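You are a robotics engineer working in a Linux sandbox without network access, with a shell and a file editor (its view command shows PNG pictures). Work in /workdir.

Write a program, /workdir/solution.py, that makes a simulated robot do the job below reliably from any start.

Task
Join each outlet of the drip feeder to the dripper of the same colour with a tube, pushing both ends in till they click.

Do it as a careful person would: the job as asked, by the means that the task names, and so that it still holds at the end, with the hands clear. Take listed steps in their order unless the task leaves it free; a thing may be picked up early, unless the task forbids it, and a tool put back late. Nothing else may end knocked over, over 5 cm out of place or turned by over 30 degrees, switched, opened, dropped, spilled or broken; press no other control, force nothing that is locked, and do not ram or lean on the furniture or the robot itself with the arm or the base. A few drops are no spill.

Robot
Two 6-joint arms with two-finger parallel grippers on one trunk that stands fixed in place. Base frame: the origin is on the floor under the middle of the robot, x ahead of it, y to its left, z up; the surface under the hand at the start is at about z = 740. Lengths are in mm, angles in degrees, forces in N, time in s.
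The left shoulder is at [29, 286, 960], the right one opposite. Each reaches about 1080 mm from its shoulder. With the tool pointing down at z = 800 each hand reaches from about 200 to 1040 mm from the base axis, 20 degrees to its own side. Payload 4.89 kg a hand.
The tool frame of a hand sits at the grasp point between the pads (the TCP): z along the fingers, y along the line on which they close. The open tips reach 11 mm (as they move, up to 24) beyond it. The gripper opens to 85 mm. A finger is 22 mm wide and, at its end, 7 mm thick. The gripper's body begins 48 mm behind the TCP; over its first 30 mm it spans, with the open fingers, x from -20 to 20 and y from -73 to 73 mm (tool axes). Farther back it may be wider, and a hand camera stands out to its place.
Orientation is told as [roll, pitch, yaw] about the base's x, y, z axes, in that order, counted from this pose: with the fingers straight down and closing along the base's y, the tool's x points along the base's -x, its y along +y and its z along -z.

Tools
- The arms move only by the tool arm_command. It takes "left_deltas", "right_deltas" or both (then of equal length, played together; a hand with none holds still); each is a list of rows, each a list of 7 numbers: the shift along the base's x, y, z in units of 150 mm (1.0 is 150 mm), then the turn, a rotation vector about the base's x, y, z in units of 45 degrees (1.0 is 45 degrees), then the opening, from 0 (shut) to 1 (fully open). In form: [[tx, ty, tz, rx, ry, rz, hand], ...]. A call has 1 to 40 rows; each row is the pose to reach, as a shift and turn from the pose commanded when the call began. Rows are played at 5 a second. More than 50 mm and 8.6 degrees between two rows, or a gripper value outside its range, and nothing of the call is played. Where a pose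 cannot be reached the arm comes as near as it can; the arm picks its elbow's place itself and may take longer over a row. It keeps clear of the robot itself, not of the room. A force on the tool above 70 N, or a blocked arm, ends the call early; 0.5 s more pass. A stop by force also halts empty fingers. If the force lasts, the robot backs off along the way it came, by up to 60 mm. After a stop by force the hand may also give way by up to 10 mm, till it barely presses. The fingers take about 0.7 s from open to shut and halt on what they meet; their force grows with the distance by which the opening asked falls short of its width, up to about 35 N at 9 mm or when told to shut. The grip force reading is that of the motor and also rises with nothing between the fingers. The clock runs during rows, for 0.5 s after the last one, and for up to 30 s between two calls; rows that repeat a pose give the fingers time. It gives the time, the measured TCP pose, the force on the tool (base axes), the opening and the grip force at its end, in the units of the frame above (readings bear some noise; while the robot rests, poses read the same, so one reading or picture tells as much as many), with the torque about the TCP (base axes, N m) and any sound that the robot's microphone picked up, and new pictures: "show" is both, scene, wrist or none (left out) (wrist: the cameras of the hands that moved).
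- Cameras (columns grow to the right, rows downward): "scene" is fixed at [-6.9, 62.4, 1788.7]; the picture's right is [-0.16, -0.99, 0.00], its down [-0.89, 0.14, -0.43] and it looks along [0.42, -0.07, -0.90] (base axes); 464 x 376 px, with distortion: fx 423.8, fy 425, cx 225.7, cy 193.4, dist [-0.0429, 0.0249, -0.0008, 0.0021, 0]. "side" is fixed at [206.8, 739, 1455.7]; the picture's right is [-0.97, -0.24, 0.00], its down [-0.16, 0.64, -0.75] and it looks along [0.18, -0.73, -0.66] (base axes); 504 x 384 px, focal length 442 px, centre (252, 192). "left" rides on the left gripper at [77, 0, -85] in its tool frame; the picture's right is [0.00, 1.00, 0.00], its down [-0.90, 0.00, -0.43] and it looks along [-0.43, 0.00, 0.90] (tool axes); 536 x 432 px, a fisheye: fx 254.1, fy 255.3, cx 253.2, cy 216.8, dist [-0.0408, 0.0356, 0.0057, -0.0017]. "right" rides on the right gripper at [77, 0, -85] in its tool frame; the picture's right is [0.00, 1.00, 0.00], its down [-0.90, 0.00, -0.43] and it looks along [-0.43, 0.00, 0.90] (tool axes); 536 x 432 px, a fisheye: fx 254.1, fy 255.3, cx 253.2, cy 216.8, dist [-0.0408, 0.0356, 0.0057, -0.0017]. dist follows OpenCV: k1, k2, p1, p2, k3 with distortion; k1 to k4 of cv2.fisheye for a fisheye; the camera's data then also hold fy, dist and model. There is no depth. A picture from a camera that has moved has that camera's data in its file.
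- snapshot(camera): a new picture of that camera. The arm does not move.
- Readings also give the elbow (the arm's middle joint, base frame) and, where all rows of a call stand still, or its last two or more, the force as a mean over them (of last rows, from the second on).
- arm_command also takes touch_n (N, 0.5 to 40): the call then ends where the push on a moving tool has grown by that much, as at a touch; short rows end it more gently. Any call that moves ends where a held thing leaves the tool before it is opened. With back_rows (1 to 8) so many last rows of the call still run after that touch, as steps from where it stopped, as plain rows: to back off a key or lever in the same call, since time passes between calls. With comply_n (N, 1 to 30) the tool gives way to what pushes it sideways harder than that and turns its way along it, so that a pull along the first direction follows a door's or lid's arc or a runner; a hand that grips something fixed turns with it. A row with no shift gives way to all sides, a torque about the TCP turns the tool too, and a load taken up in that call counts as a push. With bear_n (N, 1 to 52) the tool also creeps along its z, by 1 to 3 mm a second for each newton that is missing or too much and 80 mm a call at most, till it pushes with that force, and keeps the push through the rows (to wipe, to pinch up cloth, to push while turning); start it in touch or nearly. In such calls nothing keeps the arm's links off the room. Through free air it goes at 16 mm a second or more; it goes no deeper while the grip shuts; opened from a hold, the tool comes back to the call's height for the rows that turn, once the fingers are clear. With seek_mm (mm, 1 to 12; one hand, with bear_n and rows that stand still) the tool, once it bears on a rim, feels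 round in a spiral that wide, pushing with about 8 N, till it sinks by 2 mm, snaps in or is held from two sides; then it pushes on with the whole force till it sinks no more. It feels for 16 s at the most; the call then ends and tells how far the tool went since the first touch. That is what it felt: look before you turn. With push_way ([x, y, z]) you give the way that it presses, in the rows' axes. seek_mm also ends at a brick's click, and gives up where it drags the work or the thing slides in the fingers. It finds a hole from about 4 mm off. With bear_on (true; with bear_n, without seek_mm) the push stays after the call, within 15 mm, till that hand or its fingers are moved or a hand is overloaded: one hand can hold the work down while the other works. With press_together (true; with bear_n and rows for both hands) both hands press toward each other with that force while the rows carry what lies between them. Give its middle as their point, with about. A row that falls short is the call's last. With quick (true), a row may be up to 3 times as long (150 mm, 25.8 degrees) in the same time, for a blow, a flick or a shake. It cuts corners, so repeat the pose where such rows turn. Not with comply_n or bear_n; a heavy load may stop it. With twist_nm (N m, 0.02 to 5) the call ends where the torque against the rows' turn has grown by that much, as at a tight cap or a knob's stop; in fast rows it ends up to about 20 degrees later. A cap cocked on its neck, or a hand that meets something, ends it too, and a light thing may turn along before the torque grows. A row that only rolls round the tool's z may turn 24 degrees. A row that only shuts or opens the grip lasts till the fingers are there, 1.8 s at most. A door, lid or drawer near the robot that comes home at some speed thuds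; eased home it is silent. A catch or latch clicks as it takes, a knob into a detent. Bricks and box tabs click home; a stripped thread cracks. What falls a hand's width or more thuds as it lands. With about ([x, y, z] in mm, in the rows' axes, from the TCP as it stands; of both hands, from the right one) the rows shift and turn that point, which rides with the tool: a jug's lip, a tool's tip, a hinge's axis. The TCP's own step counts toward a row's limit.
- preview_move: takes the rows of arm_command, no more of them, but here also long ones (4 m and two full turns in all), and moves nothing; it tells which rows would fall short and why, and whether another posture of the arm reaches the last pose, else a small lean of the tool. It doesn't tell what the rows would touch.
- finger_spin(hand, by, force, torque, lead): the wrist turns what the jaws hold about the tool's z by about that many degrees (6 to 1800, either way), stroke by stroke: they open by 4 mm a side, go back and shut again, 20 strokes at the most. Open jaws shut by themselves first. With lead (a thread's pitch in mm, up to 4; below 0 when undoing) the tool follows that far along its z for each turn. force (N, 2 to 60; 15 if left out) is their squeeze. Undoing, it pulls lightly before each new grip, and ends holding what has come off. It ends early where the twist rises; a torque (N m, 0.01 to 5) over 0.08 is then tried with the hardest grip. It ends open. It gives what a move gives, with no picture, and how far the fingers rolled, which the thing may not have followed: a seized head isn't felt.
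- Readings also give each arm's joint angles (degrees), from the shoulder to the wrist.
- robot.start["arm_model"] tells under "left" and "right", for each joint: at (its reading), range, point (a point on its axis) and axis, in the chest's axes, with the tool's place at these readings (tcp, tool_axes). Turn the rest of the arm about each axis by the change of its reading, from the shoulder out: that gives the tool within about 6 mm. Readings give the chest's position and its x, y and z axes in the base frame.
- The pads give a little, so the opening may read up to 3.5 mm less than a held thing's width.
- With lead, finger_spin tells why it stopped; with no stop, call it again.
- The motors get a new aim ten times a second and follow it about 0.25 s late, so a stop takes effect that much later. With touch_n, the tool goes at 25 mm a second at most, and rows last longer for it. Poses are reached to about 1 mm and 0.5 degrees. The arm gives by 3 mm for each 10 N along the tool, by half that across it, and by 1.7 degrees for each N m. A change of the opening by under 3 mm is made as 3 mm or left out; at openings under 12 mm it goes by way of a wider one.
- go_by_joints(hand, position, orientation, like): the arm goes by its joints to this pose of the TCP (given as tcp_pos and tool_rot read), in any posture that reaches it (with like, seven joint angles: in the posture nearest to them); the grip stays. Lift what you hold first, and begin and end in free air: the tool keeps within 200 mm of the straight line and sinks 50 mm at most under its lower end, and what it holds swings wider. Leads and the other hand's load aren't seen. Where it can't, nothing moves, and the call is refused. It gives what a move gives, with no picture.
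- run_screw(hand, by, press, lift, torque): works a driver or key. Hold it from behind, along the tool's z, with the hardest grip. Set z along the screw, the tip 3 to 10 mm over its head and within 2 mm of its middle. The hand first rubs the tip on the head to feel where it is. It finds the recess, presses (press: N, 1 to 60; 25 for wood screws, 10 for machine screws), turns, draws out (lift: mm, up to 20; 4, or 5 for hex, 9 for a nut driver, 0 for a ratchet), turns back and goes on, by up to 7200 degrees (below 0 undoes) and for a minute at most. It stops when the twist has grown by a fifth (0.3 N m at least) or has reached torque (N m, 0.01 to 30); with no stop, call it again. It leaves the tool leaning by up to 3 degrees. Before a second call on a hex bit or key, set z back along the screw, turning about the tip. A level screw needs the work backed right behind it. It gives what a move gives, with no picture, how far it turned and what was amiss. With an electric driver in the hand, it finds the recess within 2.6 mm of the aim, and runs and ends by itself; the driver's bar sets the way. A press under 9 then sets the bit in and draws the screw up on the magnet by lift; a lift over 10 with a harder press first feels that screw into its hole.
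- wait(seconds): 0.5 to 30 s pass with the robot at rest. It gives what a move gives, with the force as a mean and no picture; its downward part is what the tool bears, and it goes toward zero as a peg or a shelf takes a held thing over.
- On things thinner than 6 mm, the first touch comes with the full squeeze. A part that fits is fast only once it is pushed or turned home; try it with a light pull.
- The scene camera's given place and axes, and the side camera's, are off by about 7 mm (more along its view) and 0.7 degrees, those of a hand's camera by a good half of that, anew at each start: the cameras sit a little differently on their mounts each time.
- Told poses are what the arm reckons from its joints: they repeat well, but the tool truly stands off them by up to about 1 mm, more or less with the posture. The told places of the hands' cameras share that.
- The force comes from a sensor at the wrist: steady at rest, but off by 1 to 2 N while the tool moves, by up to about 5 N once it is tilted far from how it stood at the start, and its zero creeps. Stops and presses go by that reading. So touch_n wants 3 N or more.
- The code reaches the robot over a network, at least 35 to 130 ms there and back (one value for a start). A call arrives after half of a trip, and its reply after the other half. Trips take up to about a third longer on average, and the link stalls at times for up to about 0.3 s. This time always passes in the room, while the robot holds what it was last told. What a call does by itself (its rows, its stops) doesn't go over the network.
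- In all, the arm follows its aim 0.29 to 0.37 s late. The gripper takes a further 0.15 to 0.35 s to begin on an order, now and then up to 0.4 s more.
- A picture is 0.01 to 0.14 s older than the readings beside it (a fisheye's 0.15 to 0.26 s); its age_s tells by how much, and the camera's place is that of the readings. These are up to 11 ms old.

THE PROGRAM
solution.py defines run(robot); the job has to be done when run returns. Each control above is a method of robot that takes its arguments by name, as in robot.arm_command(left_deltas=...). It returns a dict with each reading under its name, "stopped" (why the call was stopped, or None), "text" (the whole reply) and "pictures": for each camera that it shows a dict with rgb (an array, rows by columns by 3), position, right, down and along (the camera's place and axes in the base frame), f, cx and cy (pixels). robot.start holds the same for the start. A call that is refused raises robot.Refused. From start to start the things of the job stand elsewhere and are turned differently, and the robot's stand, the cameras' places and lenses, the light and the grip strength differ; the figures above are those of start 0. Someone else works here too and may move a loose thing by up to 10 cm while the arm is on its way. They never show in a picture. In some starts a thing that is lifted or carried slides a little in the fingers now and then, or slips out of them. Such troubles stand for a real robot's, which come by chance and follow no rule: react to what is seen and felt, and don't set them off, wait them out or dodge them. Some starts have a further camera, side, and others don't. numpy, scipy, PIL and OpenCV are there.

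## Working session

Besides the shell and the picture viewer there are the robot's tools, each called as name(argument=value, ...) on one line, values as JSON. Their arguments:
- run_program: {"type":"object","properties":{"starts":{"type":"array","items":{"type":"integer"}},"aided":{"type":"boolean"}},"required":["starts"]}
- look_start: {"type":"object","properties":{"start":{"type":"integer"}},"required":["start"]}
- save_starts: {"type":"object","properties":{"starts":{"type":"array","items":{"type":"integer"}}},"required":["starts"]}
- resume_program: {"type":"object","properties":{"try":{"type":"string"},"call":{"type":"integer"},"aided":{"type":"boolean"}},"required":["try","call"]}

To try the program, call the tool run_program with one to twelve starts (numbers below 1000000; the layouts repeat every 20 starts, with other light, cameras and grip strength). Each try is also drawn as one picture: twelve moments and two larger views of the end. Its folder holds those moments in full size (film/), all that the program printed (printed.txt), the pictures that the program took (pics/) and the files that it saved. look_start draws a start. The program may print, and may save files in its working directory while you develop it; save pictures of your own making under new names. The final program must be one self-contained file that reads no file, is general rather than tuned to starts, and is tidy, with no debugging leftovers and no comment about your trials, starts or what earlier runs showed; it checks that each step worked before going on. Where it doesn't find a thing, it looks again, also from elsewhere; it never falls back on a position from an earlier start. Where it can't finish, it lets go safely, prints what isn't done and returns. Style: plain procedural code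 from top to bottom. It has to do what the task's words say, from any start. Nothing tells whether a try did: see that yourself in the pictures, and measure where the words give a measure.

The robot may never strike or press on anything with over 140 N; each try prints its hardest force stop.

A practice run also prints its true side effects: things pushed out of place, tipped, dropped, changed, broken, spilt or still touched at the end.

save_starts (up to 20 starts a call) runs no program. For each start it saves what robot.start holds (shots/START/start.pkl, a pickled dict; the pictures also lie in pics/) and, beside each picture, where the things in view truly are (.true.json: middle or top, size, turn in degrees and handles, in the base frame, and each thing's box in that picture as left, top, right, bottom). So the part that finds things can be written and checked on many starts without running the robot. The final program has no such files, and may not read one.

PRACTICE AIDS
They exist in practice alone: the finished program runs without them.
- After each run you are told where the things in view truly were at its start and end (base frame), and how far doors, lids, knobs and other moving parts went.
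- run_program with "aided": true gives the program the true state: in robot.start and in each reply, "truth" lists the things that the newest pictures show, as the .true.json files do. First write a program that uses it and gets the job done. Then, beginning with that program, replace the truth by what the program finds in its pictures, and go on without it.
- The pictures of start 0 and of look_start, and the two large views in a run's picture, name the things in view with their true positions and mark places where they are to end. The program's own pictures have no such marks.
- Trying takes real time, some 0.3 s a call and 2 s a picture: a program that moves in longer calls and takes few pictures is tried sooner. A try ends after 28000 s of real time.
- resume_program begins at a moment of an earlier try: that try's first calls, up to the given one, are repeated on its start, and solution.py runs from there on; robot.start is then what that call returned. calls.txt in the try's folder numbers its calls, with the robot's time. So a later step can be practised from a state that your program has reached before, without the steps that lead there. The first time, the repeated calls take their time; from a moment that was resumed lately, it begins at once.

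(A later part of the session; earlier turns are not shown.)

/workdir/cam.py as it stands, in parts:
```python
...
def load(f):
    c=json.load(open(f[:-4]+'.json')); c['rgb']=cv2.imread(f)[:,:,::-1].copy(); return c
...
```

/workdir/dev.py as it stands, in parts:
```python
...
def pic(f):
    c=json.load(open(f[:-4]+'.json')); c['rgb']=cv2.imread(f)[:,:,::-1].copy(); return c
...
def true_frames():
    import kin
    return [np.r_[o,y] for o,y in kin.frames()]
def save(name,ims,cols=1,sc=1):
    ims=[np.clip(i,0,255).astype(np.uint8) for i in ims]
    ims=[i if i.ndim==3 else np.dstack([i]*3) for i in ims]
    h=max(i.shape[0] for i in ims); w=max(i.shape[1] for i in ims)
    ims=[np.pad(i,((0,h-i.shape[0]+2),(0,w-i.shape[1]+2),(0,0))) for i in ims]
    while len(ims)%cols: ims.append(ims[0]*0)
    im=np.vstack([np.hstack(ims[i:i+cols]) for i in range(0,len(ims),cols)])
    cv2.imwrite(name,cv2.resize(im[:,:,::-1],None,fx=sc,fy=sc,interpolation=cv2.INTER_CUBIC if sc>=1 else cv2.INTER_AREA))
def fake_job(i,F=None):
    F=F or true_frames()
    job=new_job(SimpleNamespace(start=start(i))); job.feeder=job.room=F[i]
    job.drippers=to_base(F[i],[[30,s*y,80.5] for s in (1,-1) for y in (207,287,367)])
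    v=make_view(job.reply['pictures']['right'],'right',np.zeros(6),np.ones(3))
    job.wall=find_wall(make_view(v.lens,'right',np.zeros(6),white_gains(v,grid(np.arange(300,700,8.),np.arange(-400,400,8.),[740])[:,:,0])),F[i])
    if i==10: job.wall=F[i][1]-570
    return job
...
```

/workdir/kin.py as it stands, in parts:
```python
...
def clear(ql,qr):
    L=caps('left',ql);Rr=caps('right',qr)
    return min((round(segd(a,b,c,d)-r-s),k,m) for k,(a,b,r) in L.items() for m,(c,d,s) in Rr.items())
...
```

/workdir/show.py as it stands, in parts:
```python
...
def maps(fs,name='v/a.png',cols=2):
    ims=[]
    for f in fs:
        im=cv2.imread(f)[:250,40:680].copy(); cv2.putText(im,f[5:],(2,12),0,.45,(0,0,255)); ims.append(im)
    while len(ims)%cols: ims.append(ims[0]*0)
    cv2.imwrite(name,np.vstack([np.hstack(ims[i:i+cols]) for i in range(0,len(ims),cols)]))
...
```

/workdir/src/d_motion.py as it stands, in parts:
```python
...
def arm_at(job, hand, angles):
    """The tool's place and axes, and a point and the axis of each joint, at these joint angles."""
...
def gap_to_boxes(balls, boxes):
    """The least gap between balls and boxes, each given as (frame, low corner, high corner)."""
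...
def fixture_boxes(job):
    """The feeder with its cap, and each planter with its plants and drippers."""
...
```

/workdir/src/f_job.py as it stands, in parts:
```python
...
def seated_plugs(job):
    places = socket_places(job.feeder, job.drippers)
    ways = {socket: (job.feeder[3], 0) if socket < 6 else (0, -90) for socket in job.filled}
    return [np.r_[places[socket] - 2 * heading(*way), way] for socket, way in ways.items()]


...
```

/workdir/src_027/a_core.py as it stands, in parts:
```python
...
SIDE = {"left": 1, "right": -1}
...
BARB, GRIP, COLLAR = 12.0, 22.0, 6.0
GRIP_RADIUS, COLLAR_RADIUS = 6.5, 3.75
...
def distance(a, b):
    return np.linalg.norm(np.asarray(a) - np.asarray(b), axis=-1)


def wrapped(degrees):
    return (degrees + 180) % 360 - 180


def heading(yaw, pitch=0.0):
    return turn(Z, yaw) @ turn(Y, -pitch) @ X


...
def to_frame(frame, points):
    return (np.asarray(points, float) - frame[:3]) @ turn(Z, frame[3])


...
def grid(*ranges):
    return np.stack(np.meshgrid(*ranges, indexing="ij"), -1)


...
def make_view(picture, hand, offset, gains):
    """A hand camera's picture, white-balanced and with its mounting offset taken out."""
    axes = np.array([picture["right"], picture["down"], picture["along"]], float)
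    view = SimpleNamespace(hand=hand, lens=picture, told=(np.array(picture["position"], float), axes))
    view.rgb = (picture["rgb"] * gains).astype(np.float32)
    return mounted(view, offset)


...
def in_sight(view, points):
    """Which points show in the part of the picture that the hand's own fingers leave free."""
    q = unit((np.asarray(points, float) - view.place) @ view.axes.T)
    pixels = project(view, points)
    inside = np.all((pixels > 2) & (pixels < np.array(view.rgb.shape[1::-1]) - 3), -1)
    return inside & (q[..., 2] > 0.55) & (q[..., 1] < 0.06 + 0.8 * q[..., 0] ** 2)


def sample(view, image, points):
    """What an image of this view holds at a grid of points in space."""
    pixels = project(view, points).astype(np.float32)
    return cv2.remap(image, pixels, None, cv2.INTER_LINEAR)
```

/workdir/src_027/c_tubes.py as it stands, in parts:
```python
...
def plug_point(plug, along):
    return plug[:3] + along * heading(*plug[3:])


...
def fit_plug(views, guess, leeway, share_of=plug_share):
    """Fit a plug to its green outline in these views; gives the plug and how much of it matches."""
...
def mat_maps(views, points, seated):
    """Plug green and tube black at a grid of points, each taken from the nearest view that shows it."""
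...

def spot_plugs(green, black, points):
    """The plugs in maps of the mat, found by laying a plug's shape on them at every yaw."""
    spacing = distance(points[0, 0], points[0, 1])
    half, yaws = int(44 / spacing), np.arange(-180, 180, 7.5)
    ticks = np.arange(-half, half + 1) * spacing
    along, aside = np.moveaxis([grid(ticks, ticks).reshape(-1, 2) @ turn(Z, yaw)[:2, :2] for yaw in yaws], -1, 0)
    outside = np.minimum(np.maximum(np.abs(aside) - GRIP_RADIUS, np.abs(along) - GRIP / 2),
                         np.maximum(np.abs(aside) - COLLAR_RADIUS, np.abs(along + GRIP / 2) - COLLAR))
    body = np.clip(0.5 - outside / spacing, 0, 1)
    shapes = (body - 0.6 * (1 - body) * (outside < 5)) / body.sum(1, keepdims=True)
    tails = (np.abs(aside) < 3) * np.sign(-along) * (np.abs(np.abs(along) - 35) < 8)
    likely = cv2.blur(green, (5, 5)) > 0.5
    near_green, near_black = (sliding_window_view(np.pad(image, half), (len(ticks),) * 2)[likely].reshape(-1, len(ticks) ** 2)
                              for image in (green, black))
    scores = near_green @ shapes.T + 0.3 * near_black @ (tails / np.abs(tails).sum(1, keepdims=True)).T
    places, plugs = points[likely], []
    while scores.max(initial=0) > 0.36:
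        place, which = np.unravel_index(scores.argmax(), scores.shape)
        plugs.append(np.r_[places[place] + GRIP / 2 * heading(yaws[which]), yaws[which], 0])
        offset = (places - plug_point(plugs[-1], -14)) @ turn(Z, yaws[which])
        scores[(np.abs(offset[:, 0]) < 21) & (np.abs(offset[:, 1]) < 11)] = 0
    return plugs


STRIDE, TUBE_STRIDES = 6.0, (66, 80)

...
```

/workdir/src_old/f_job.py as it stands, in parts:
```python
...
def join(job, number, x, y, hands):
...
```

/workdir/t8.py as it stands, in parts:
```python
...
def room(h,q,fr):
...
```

View /workdir/runs/029_start83/film.png

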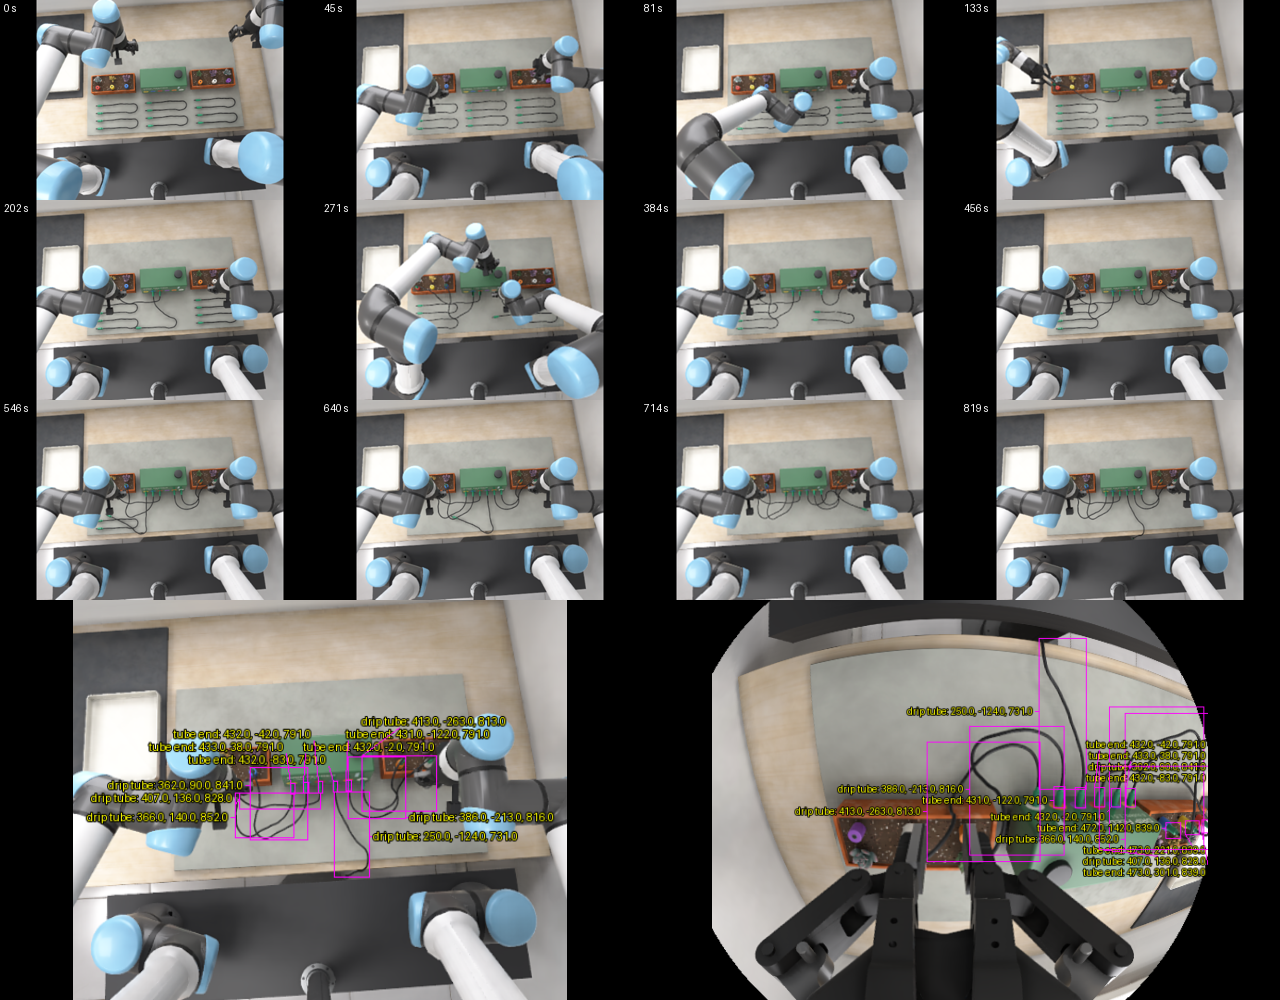

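```bash
cd /workdir && grep -A20 "short t" runs/029_start83/printed.txt | grep -E "short t|right_tcp|right_tool|right_joint|right hand|right_force|left_tcp" | cut -c1-260; tail -60 runs/029_start83/calls.txt | cut -c1-150 | grep -v preview; ls runs/029_start70/ runs/029_start70/pics | tail -60 | tr '\n' ' '
```

```text
  698 short t: 698.3
left_tcp_pos: [371.2, 172.4, 999.2]
right_tcp_pos: [260.7, -373.5, 901.7]
right_tool_rot: [-0.1, 5.2, -85.7]
right_force: [0.7, 0.2, -1.2]
right_joint angles: [-34.1, -50.7, 0.0, 152.6, 98.6, 86.0, 51.5]
right hand out of reach, approached as far as the arm can: row 9 (row 9: the arm would meet the robot's body; short by 5.0 mm and 7.0 degrees)
  734 short t: 733.9
left_tcp_pos: [372.4, 172.4, 998.7]
right_tcp_pos: [260.8, -374.0, 900.2]
right_tool_rot: [0.1, 3.7, -88.4]
right_force: [0.2, 0.0, -1.3]
right_joint angles: [-32.6, -51.0, 0.0, 153.1, 100.1, 86.9, 55.8]
right hand out of reach, approached as far as the arm can: row 9 (row 9: the arm would meet the robot's body; short by 4.0 mm and 8.0 degrees)
  770 short t: 770.0
left_tcp_pos: [374.4, 172.3, 998.8]
right_tcp_pos: [259.1, -373.8, 899.5]
right_tool_rot: [0.2, 4.3, -85.4]
right_force: [0.5, -0.2, -1.5]
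right_joint angles: [-33.6, -51.7, 0.0, 153.2, 99.0, 86.5, 51.7]
right hand out of reach, approached as far as the arm can: row 9 (row 9: the arm would meet the robot's body; short by 2.0 mm and 5.0 degrees)
  812 short t: 811.5
left_tcp_pos: [373.9, 172.5, 998.9]
right_tcp_pos: [258.2, -373.7, 901.8]
right_tool_rot: [0.0, 4.7, -82.8]
right_force: [0.2, -0.1, -0.8]
right_joint angles: [-33.8, -51.5, 0.0, 152.7, 98.1, 86.5, 48.8]
right hand out of reach, approached as far as the arm can: row 5 (row 5: the arm would meet the robot's body; short by 3.0 mm and 8.0 degrees)
610 750.2 s snapshot
612 755.4 s arm_command
613 756.5 s wait
614 756.5 s snapshot
615 759.1 s arm_command
616 760.1 s wait
617 760.1 s snapshot
618 761.8 s arm_command
619 763.1 s arm_command
620 764.0 s arm_command
629 770.0 s arm_command
630 770.9 s arm_command
631 771.8 s arm_command
632 774.6 s arm_command
633 775.7 s arm_command
634 776.8 s arm_command
635 777.7 s arm_command
636 778.6 s arm_command
637 783.5 s arm_command
638 784.6 s wait
639 784.6 s snapshot
640 785.6 s wait
641 785.7 s snapshot
642 786.2 s snapshot
644 792.2 s arm_command
645 793.2 s wait
646 793.3 s snapshot
647 795.9 s arm_command
648 796.9 s wait
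649 797.0 s snapshot
650 798.6 s arm_command
651 799.9 s arm_command
652 801.0 s arm_command
661 807.7 s arm_command
662 808.8 s arm_command
663 809.7 s arm_command
664 811.5 s arm_command
665 812.4 s arm_command
666 813.3 s arm_command
667 814.2 s arm_command
668 815.5 s arm_command
669 819.0 s arm_command
456_left.json 456_left.png 459_left.json 459_left.png 467_left.json 467_left.png 486_left.json 486_left.png 488_right.json 488_right.png 489_scene.json 489_scene.png 493_left.json 493_left.png 496_left.json 496_left.png 514_left.json 514_left.png 529_left.json 529_left.png 531_right.json 531_right.png 532_scene.json 532_scene.png 536_left.json 536_left.png 539_left.json 539_left.png 547_left.json 547_left.png 567_left.json 567_left.png 569_right.json 569_right.png 570_scene.json 570_scene.png 575_right.json 575_right.png 578_right.json 578_right.png 593_right.json 593_right.png 624_left.json 624_left.png 626_right.json 626_right.png 627_scene.json 627_scene.png 635_left.json 635_left.png 637_right.json 637_right.png 638_scene.json 638_scene.png 646_left.json 646_left.png 648_right.json 648_right.png 649_scene.json 649_scene.png 
```

View /workdir/runs/029_start70/film.png

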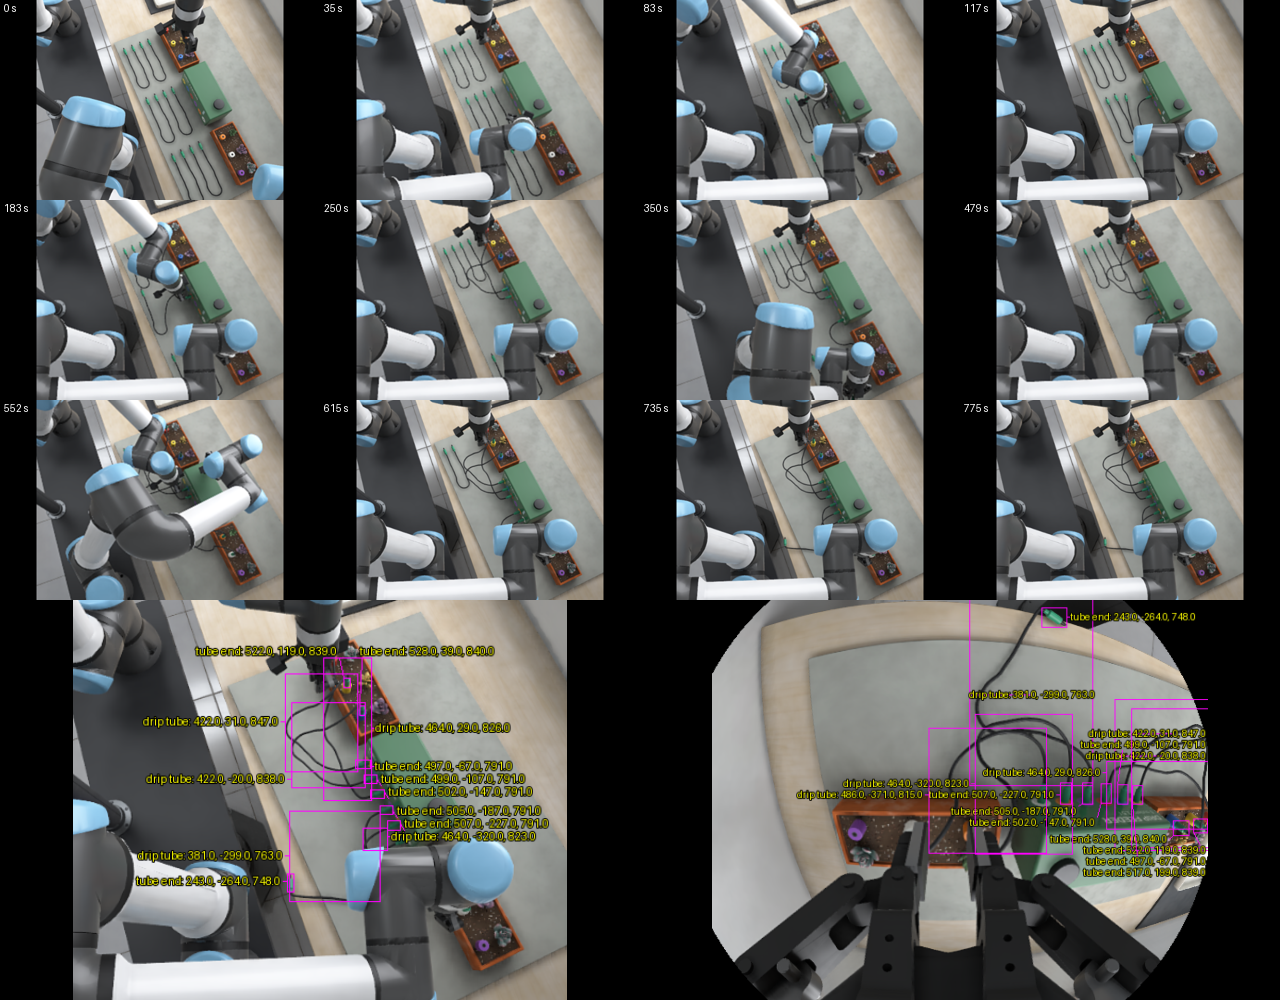

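```bash
cd /workdir && python3 - <<'E'
from show import maps
import cv2, numpy as np
maps(['runs/029_start70/map_0614.png','runs/029_start70/map_0662.png','runs/029_start70/map_0734.png','runs/029_start83/map_0592.png','runs/029_start83/map_0639.png','runs/029_start83/map_0677.png'])
R='runs/029_start70/pics/'
ims=[cv2.imread(R+f+'.png') for f in ('567_left','578_right','593_right','626_right')]
cv2.imwrite('v/b.png',np.vstack([np.hstack(ims[:2]),np.hstack(ims[2:])]))
E
ls runs/029_start70/map* runs/029_start83/map* | tr '\n' ' '
```

```text
runs/029_start70/map_0063.png runs/029_start70/map_0112.png runs/029_start70/map_0160.png runs/029_start70/map_0208.png runs/029_start70/map_0252.png runs/029_start70/map_0300.png runs/029_start70/map_0329.png runs/029_start70/map_0387.png runs/029_start70/map_0408.png runs/029_start70/map_0452.png runs/029_start70/map_0481.png runs/029_start70/map_0523.png runs/029_start70/map_0571.png runs/029_start70/map_0614.png runs/029_start70/map_0662.png runs/029_start70/map_0734.png runs/029_start70/map_0748.png runs/029_start70/map_0762.png runs/029_start83/map_0061.png runs/029_start83/map_0105.png runs/029_start83/map_0151.png runs/029_start83/map_0197.png runs/029_start83/map_0239.png runs/029_start83/map_0287.png runs/029_start83/map_0315.png runs/029_start83/map_0362.png runs/029_start83/map_0384.png runs/029_start83/map_0426.png runs/029_start83/map_0454.png runs/029_start83/map_0496.png runs/029_start83/map_0545.png runs/029_start83/map_0591.png runs/029_start83/map_0639.png runs/029_start83/map_0677.png runs/029_start83/map_0713.png runs/029_start83/map_0749.png runs/029_start83/map_0785.png [ WARN:0@0.039] global loadsave.cpp:275 findDecoder imread_('runs/029_start83/map_0592.png'): can't open/read file: check file path/integrity
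Traceback (most recent call last):
  File "<stdin>", line 3, in <module>
  File "/workdir/show.py", line 24, in maps
    im=cv2.imread(f)[:250,40:680].copy(); cv2.putText(im,f[5:],(2,12),0,.45,(0,0,255)); ims.append(im)
       ~~~~~~~~~~~~~^^^^^^^^^^^^^
TypeError: 'NoneType' object is not subscriptable
```

View /workdir/v/a.png

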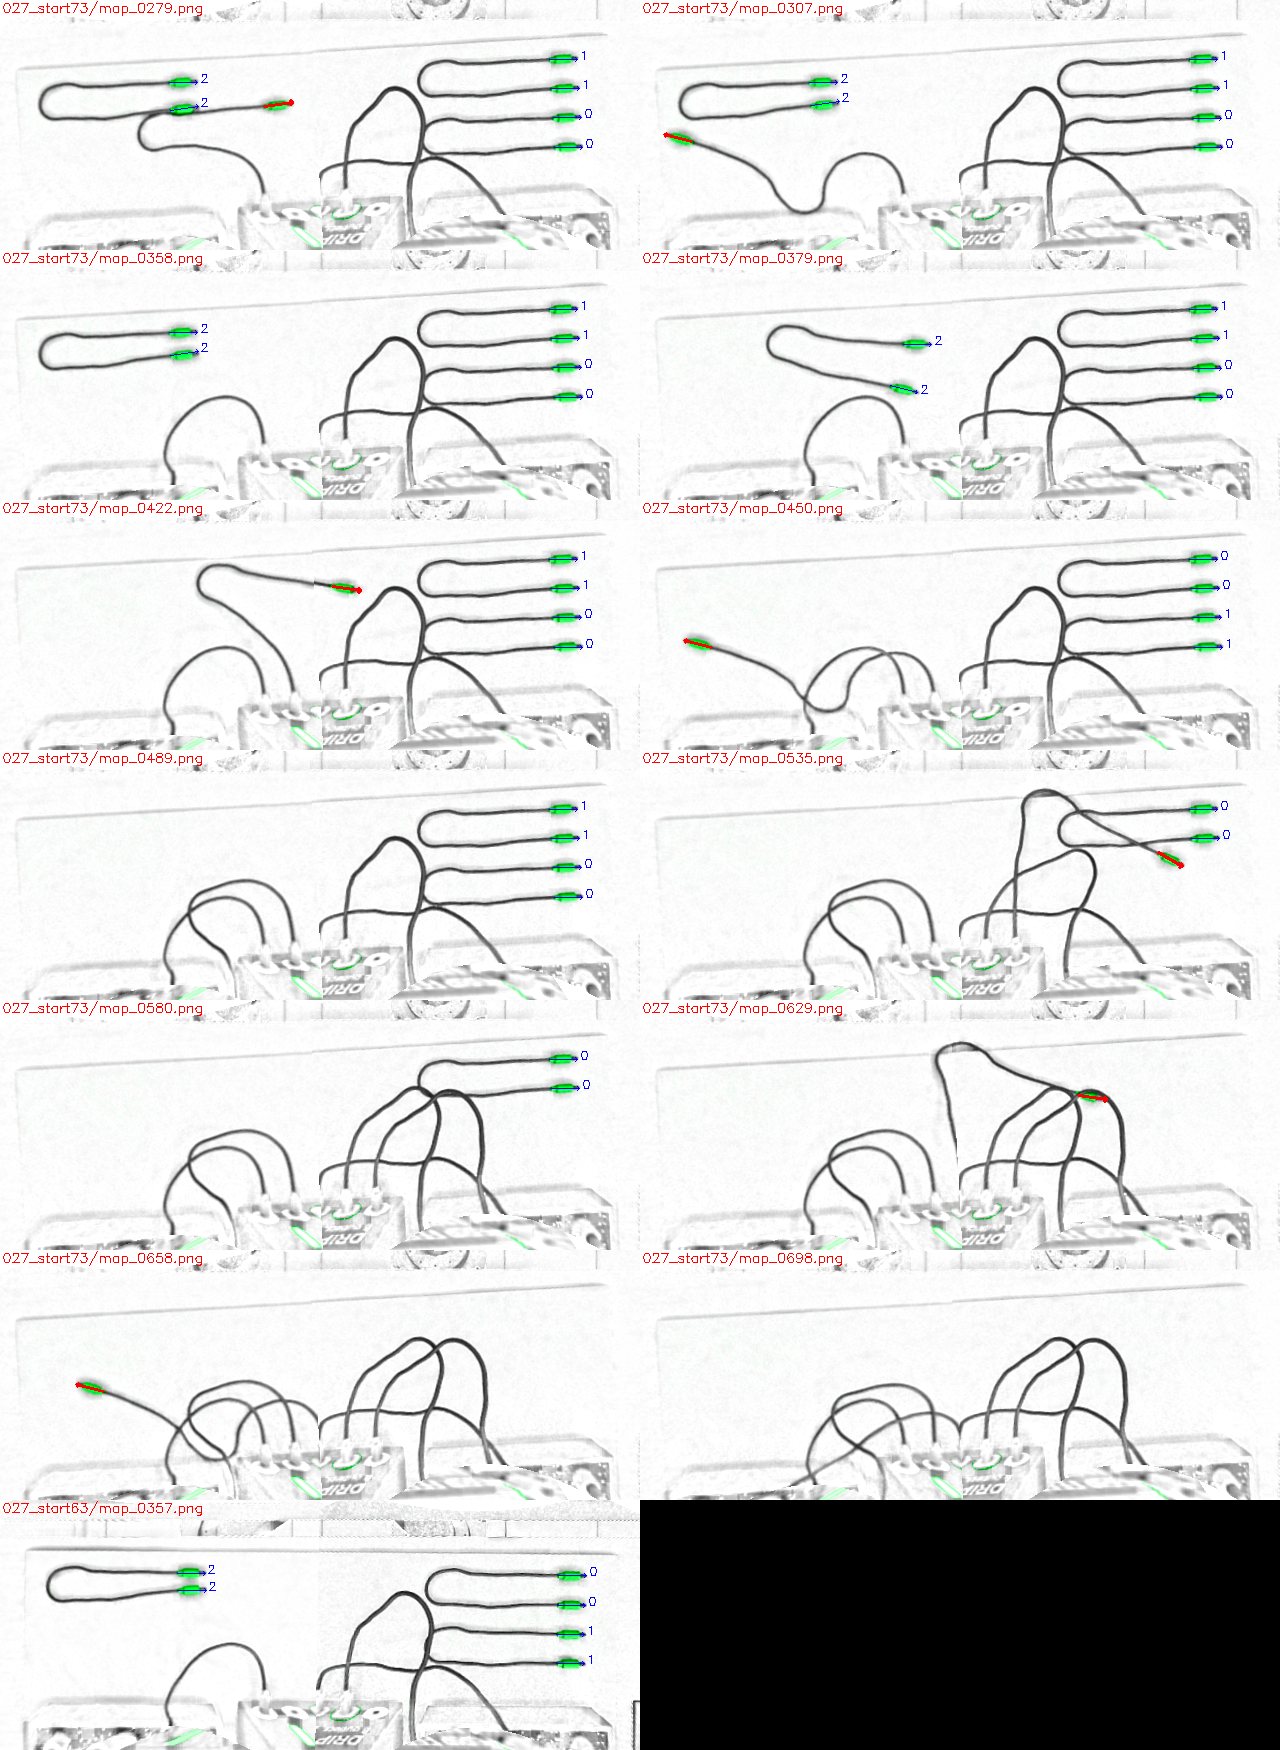

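View /workdir/v/b.png

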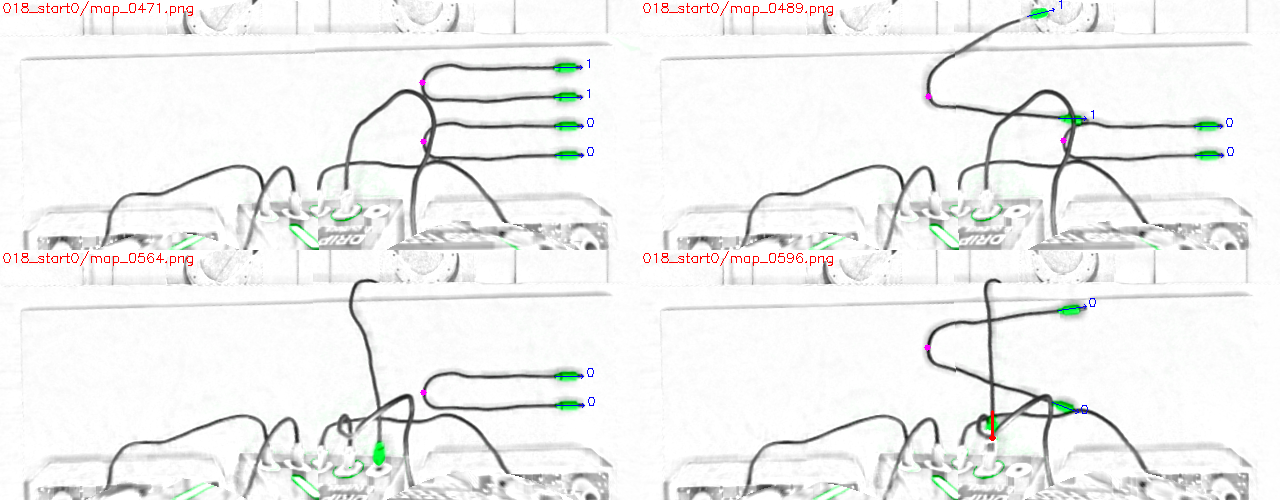

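```bash
cd /workdir && python3 - <<'E'
from show import maps
import cv2, numpy as np
maps(['runs/029_start70/map_0662.png','runs/029_start70/map_0734.png','runs/029_start83/map_0639.png','runs/029_start83/map_0677.png'])
R='runs/029_start70/pics/'
ims=[cv2.imread(R+f+'.png') for f in ('567_left','578_right','593_right','626_right')]
a=cv2.imread('v/a.png'); b=np.vstack([np.hstack(ims[:2]),np.hstack(ims[2:])]); b=np.pad(b,((0,0),(0,a.shape[1]-b.shape[1]),(0,0)))
cv2.imwrite('v/c.png',np.vstack([a,b]))
E
```

```text
(no output)
```

View /workdir/v/c.png

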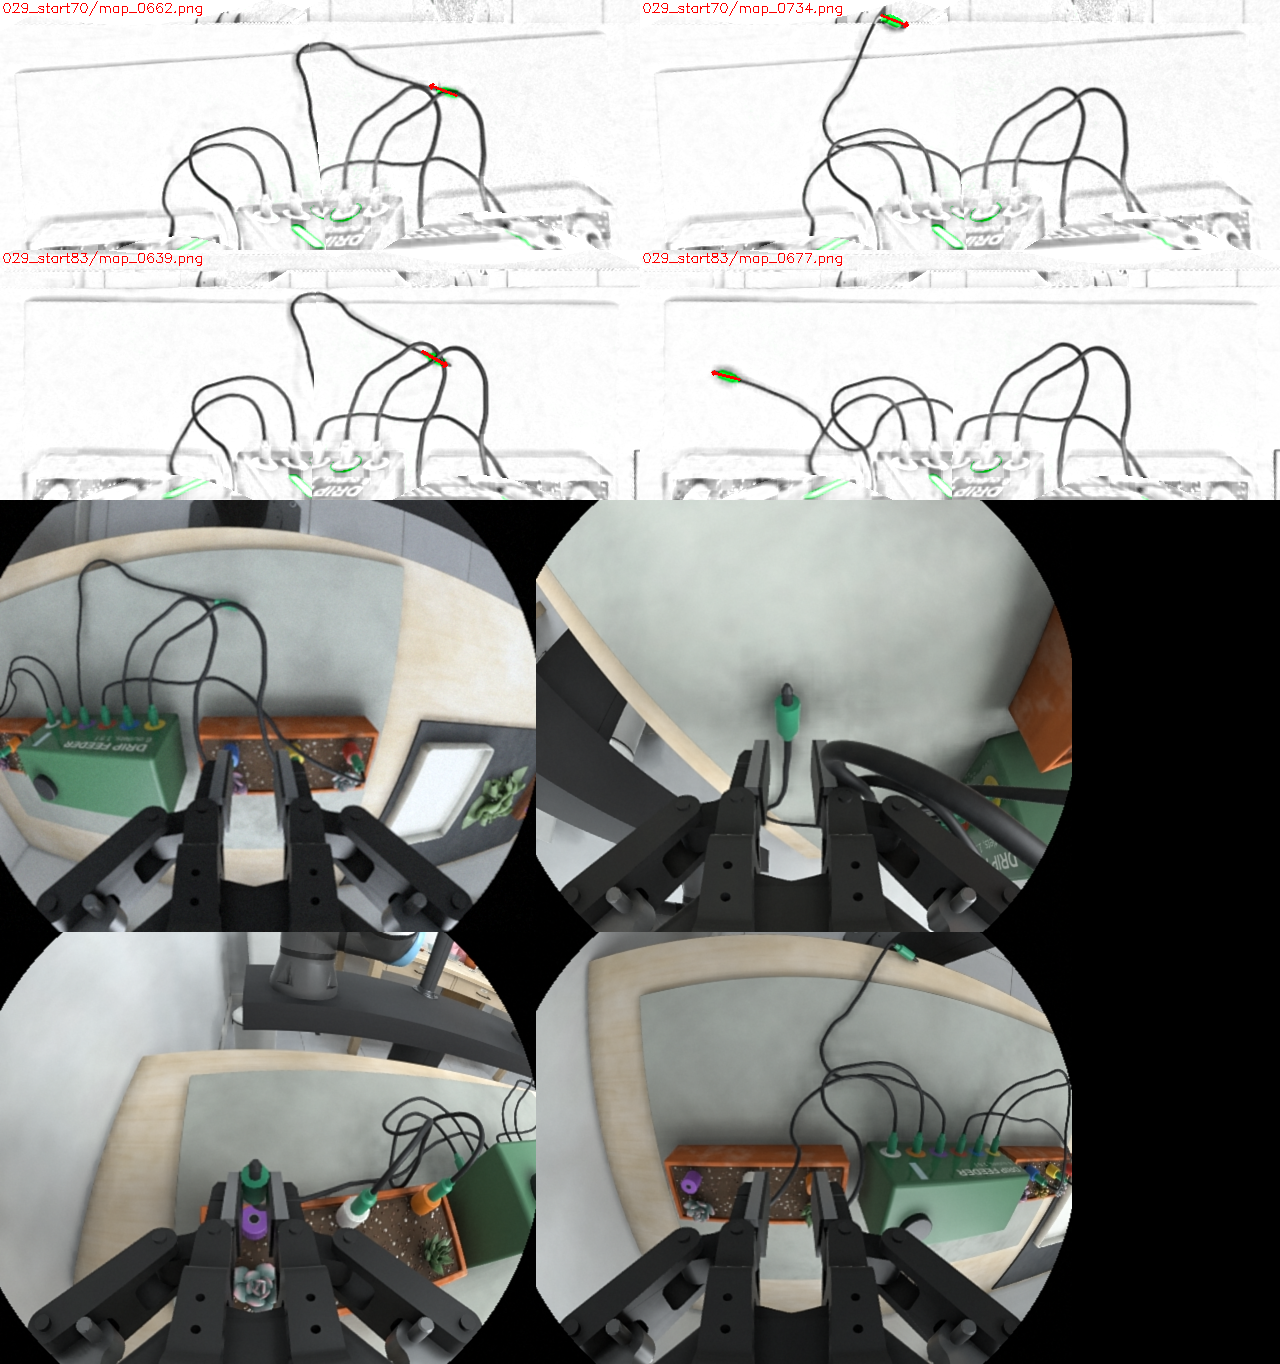

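```bash
cd /workdir && cat > y2.py <<'E'
from dev import *
import pickle
F=true_frames(); job=fake_job(3,F)
d=pickle.load(open('runs/026_start3/previews.pkl','rb'))
np.set_printoptions(suppress=True,precision=0,linewidth=200)
rows=[]
for h,pose,q,r in d:
    P=arm_at(job,h,q)[2]; bad='short' in r['text']
    ok=q[2]<158-0.4*max(0,88-q[4])
    e=P[2]*[1,SIDE[h],1]
    if ok and (bad or e[1]<290): rows.append((e[1],h,bad,e,q,r['text'][28:110] if bad else ''))
for x in sorted(rows,key=lambda x:x[0]): print(*x[1:])
q=np.array([-34.1,-50.7,152.6,98.6,86.0,51.5]); print(arm_at(job,'right',q)[2])
print(job.model['right'])
E
python3 y2.py; sed -n 1,162p src/b_fixtures.py | grep -n "def " 
```

```text
right False [-165.  279. 1292.] [ -31.  -39.  151.  133.   96. -165.] 
right False [ -86.  288. 1337.] [-40. -28. 149. 112.  76. -98.] 
[[  60. -420.  960.]
 [ 137. -306.  960.]
 [-208. -230. 1229.]
 [ 109. -445. 1148.]
 [ 180. -340. 1148.]
 [ 262. -387. 1043.]]
{'at': [-18.71, -8.22, 0.0, 99.08, 90.88, 89.99, -18.6], 'range': [[-170.0, 170.0], [-95.0, 112.0], [0.0, 0.0], [2.0, 164.0], [-66.0, 273.0], [-170.0, 170.0], [-175.0, 175.0]], 'point': [[60.0, -420.0, 0.0], [104.3, -289.3, 0.0], [104.3, -289.3, 0.0], [4.7, -393.9, 420.6], [375.9, -519.6, 414.8], [416.7, -399.3, 414.8], [511.4, -431.4, 314.8]], 'axis': [[0.0, 0.0, 1.0], [0.3208, 0.9471, 0.0], [0.0, 0.0, 0.0], [0.3208, 0.9471, 0.0], [-0.3208, -0.9471, 0.0], [-0.9471, 0.3208, -0.0004], [0.0005, 0.0001, -1.0]], 'slides': [False, False, False, False, False, False, False], 'tcp': [511.5, -431.4, 172.8], 'tool_axes': [[-1.0, 0.0019, -0.0005], [0.0019, 1.0, 0.0001], [0.0005, 0.0001, -1.0]]}
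3:def white_gains(view, points):
13:def greens(view):
20:def outlines(mask):
24:def find_feeder(views, table):
48:def patch(middle, across, along, reach, step):
53:def circle_votes(image, radii, step):
67:def find_socket(view, guess, across, along, radii, reach):
79:def find_drippers(view, frame, side):
100:def find_wall(view, frame):
108:def socket_colour(view, middle, across, along):
116:def find_outlet_row(view, frame):
126:def sightings_of(view, frame, sockets, reach):
139:def socket_places(frame, drippers):
143:def adjust_survey(views, sightings, frame, drippers, known_offsets):
145:    def unpack(x):
151:    def errors(x):
```

```bash
cd /workdir && cat > rep.py <<'E'
from dev import *
import dev, os, re
dev.show_map=lambda *a: None
dev.note=print
np.set_printoptions(suppress=True,precision=2,linewidth=200)
def states(run):
    return [pickle.load(open(f,'rb'))[1] for f in sorted(glob.glob(f'runs/{run}/state_*.pkl'))]
def pics(run):
    return sorted(glob.glob(f'runs/{run}/pics/*.png'),key=lambda f:int(os.path.basename(f).split('_')[0]))
def view_of(job,f):
    h='left' if 'left' in os.path.basename(f) else 'right'
    return make_view(pic(f),h,job.offsets[h],job.gains[h])
def overs(run):
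    """(job, views, time) of each look_over"""
    S=states(run); P=pics(run)
    ts=sorted(int(f[-8:-4]) for f in glob.glob(f'runs/{run}/map_*.png'))
    log=[(int(m[1]),) for l in open(f'runs/{run}/printed.txt') if (m:=re.match(r'\s*(\d+) over',l))]
    sc=[i for i,f in enumerate(P) if 'scene' in f and not os.path.basename(f).startswith('000')]
    calls={int(l.split()[0]):float(l.split()[1]) for l in open(f'runs/{run}/calls.txt') if l.split()[0].isdigit()}
    snaps=[float(l.split()[1]) for l in open(f'runs/{run}/calls.txt') if 'snapshot' in l]
    P=[f for f in P if not os.path.basename(f).startswith('000')]
    for i,f in enumerate(P):
        if 'scene' in f and i<len(snaps):
            t=snaps[i]; s=[x for x in S if x['reply']['t']<t]
            if not s: continue
            job=SimpleNamespace(**s[-1]); job.mat=SimpleNamespace(tubes=[x[:2] for x in job.mat.tubes])
            yield job,[view_of(job,g) for g in P[i-2:i]],t
def local(job, plug): return np.r_[to_frame(job.room, plug[:3]), plug[3] - job.room[3], plug[4]].round(1).tolist()
dev.local=local
E
cat > y3.py <<'E'
from rep import *
src=open('src/c_tubes.py').read()
i=src.index('def spot_plugs'); j=src.index('STRIDE, TUBE')
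s=src[i:j].replace("        offset = (places","        near=distance(places,places[place])<9; opp=np.abs(wrapped(yaws-yaws[which]))>140; OUT.append((scores.max(),scores[near][:,opp].max()))\n        offset = (places")
dev.OUT=[]; exec(s,vars(dev))
for run in sys.argv[1:]:
  for job,views,t in overs(run):
    points = job.room[:3] + grid(np.arange(-300, 140, 1.5), np.arange(-540, 540, 1.5), [GRIP_RADIUS])[:, :, 0]
    green, black = mat_maps(views, points, seated_plugs(job)); dev.OUT.clear()
    pl=dev.spot_plugs(green,black,points)
    keep=[gap_to_boxes(np.r_[plug_point(plug, -GRIP / 2), 0][None], fixture_boxes(job)) > 0 for plug in pl]
    print(run,t,' '.join('%d/%d'%(100*a,100*(a-b)) for (a,b),k in zip(dev.OUT,keep) if k))
E
OMP_NUM_THREADS=1 python3 y3.py 029_start70 029_start83 027_start73
```

```text
029_start70 64.9 78/11 78/10 78/10 77/9 77/9 76/10 76/10 75/7 74/8 74/9 73/8 72/7
029_start70 116.9 79/9 78/11 77/10 77/9 77/10 76/11 75/8 74/8 74/8 73/8 72/8
029_start70 164.2 78/9 78/10 77/10 77/10 76/10 75/9 73/9 73/7 73/8 72/8
029_start70 212.3 78/9 77/10 76/10 75/9 75/8 74/6 74/8 73/9 72/4
029_start70 255.0 78/10 77/10 76/9 76/10 75/10 74/8 74/7 72/8
029_start70 302.7 79/10 77/9 75/9 74/8 73/7 73/8 72/7
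029_start70 332.5 78/9 78/11 78/10 74/9 73/7 73/8 73/8
029_start70 388.2 77/9 77/9 74/7 73/8 73/8 72/8
029_start70 409.5 74/8 74/9 74/9 74/7 73/8 73/7
029_start70 454.2 77/8 74/8 73/9 72/7 72/7
029_start70 482.3 79/11 74/8 73/7 73/9 72/7
029_start70 523.6 74/9 73/7 73/8 73/8
029_start70 572.0 74/7 73/7 72/7
029_start70 615.2 74/8 72/8
029_start70 663.1 50/0
029_start70 734.8 74/1
029_start70 749.5 73/1
029_start70 763.4 73/2
029_start83 63.0 81/13 81/12 81/10 80/12 80/11 80/12 80/11 79/12 77/9 77/8 76/10 73/8
029_start83 110.3 82/13 82/13 81/12 80/13 80/13 79/11 78/9 77/9 76/8 75/9 73/8
029_start83 154.3 82/13 82/13 81/13 81/13 80/13 79/11 77/8 76/9 75/10 73/9
029_start83 201.6 81/13 81/13 80/11 79/11 78/9 75/9 75/8 74/1 74/8
029_start83 243.6 81/13 81/13 80/11 78/12 78/9 76/9 75/9 75/9
029_start83 289.9 81/13 78/8 77/6 76/9 75/10 73/9 73/8
029_start83 318.8 81/14 78/11 78/8 77/10 77/10 75/10 73/10
029_start83 364.4 81/13 78/9 78/8 76/9 75/10 73/9
029_start83 385.7 78/9 76/10 75/10 74/9 73/9 73/8
029_start83 427.4 78/9 77/9 77/9 75/10 75/9
029_start83 456.1 78/9 77/10 76/9 75/10 75/9
029_start83 497.7 78/9 76/9 75/10 74/9
029_start83 545.8 77/9 76/9 75/9
029_start83 592.4 78/9 76/9
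029_start83 639.8 55/4
029_start83 677.8 79/11
029_start83 714.3 80/10
029_start83 750.2 81/12
029_start83 786.2 79/11
027_start73 62.5 84/12 82/12 81/12 80/11 78/11 78/10 77/10 77/9 76/9 76/9 75/10 75/7
027_start73 110.4 82/9 80/11 79/10 78/8 77/10 77/10 76/9 75/10 75/8 75/8 74/11
027_start73 152.6 80/11 80/11 77/10 77/10 77/7 76/9 75/9 75/9 75/9 73/9
027_start73 197.0 79/11 78/10 77/8 76/9 76/8 75/8 74/2 74/9 74/9
027_start73 236.3 79/12 77/10 77/8 76/9 76/11 76/9 75/9 75/9
027_start73 281.0 78/10 78/10 77/7 77/10 76/10 75/8 71/8
027_start73 308.6 77/8 77/11 77/9 76/10 76/9 75/9 74/8
027_start73 360.0 78/12 77/9 77/7 76/10 76/10 75/8
027_start73 382.1 77/7 76/9 76/10 75/9 74/8 72/9
027_start73 424.1 81/10 77/8 76/10 74/8 73/9
027_start73 450.9 78/10 77/7 76/10 74/8 74/10
027_start73 490.1 77/7 76/10 74/10 74/8
027_start73 536.0 77/9 77/8 76/8
027_start73 580.9 77/8 77/9
027_start73 630.0 67/2
027_start73 658.5 78/10
027_start73 698.4 
```

```bash
cd /workdir && cat > y4.py <<'E'
from rep import *
def flipped(p): return np.r_[plug_point(p,-GRIP-2),p[3]+180,-p[4]]
tiles=[]
for run in sys.argv[1:]:
  for job,views,t in overs(run):
    if t<190: continue
    points = job.room[:3] + grid(np.arange(-300, 140, 1.5), np.arange(-540, 540, 1.5), [GRIP_RADIUS])[:, :, 0]
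    green, black = mat_maps(views, points, seated_plugs(job))
    pl=[p for p in spot_plugs(green,black,points) if gap_to_boxes(np.r_[plug_point(p, -GRIP / 2), 0][None], fixture_boxes(job)) > 0]
    out=[]
    for p in pl:
        m=plug_point(p,-11); v=min(views,key=lambda one: distance(one.place, m) + 1000 * ~in_sight(one, m))
        a=fit_plug([v],p,[6,6,.3,15,1])[1]; b=fit_plug([v],flipped(p),[6,6,.3,15,1])[1]
        out.append('%d/%d'%(100*a,100*(a-b)))
        if len(pl)%2 and (len(pl)==1 or abs(to_frame(job.room,p[:3])[0]+199)<6):
            g=m+grid(np.arange(-22,22,.3),np.arange(-50,50,.3))@np.array([heading(p[3]+90),heading(p[3])])
            tiles.append(sample(v,v.rgb,g)*200)
    print(run,t,*out)
save('v/a.png',tiles,3)
E
OMP_NUM_THREADS=1 python3 y4.py 029_start70 029_start83 027_start73
```

```text
029_start70 212.3 84/6 84/6 85/7 86/7 90/5 89/4 90/5 89/4 85/8
029_start70 255.0 85/6 84/6 85/6 86/7 91/5 90/5 89/5 89/5
029_start70 302.7 86/7 73/3 90/5 89/4 88/4 89/5 89/5
029_start70 332.5 85/6 90/5 85/6 91/5 90/5 89/4 89/5
029_start70 388.2 85/6 84/6 90/4 90/5 89/5 88/4
029_start70 409.5 88/5 90/5 88/4 89/4 89/5 89/6
029_start70 454.2 91/8 89/4 90/5 88/4 90/5
029_start70 482.3 89/5 89/5 89/5 90/4 90/5
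029_start70 523.6 90/5 88/4 89/4 89/5
029_start70 572.0 88/4 90/5 88/6
029_start70 615.2 90/5 90/5
029_start70 663.1 63/-3
029_start70 734.8 80/1
029_start70 749.5 80/2
029_start70 763.4 80/2
029_start83 201.6 87/7 87/7 88/8 85/6 89/5 90/6 90/6 87/8 90/6
029_start83 243.6 87/7 87/7 88/7 85/6 89/5 91/6 91/5 90/5
029_start83 289.9 86/7 90/5 75/3 90/5 91/6 90/5 91/5
029_start83 318.8 85/7 89/4 90/5 85/6 90/6 90/5 90/5
029_start83 364.4 86/7 85/6 90/5 89/6 91/5 90/6
029_start83 385.7 90/5 90/5 90/5 90/6 90/5 90/5
029_start83 427.4 89/5 91/8 90/5 90/5 89/5
029_start83 456.1 89/5 89/5 90/5 90/5 90/5
029_start83 497.7 89/5 90/5 91/5 89/5
029_start83 545.8 89/6 87/6 90/5
029_start83 592.4 89/5 90/6
029_start83 639.8 64/1
029_start83 677.8 89/5
029_start83 714.3 89/6
029_start83 750.2 88/5
029_start83 786.2 88/5
027_start73 197.0 86/7 86/6 90/6 85/6 89/5 85/4 86/8 90/6 85/3
027_start73 236.3 86/6 85/6 89/5 86/5 87/5 89/4 90/6 86/6
027_start73 281.0 75/2 85/6 89/6 89/6 87/4 90/5 90/4
027_start73 308.6 90/6 85/6 86/6 86/4 89/4 89/6 88/5
027_start73 360.0 85/6 86/6 89/5 88/5 90/6 90/6
027_start73 382.1 90/6 90/6 88/5 89/3 90/6 90/5
027_start73 424.1 88/7 89/5 90/5 91/6 86/4
027_start73 450.9 88/4 89/6 91/6 90/6 87/4
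027_start73 490.1 90/5 90/6 87/5 91/6
027_start73 536.0 91/6 88/5 89/7
027_start73 580.9 89/5 89/5
027_start73 630.0 73/1
027_start73 658.5 87/4
027_start73 698.4
```

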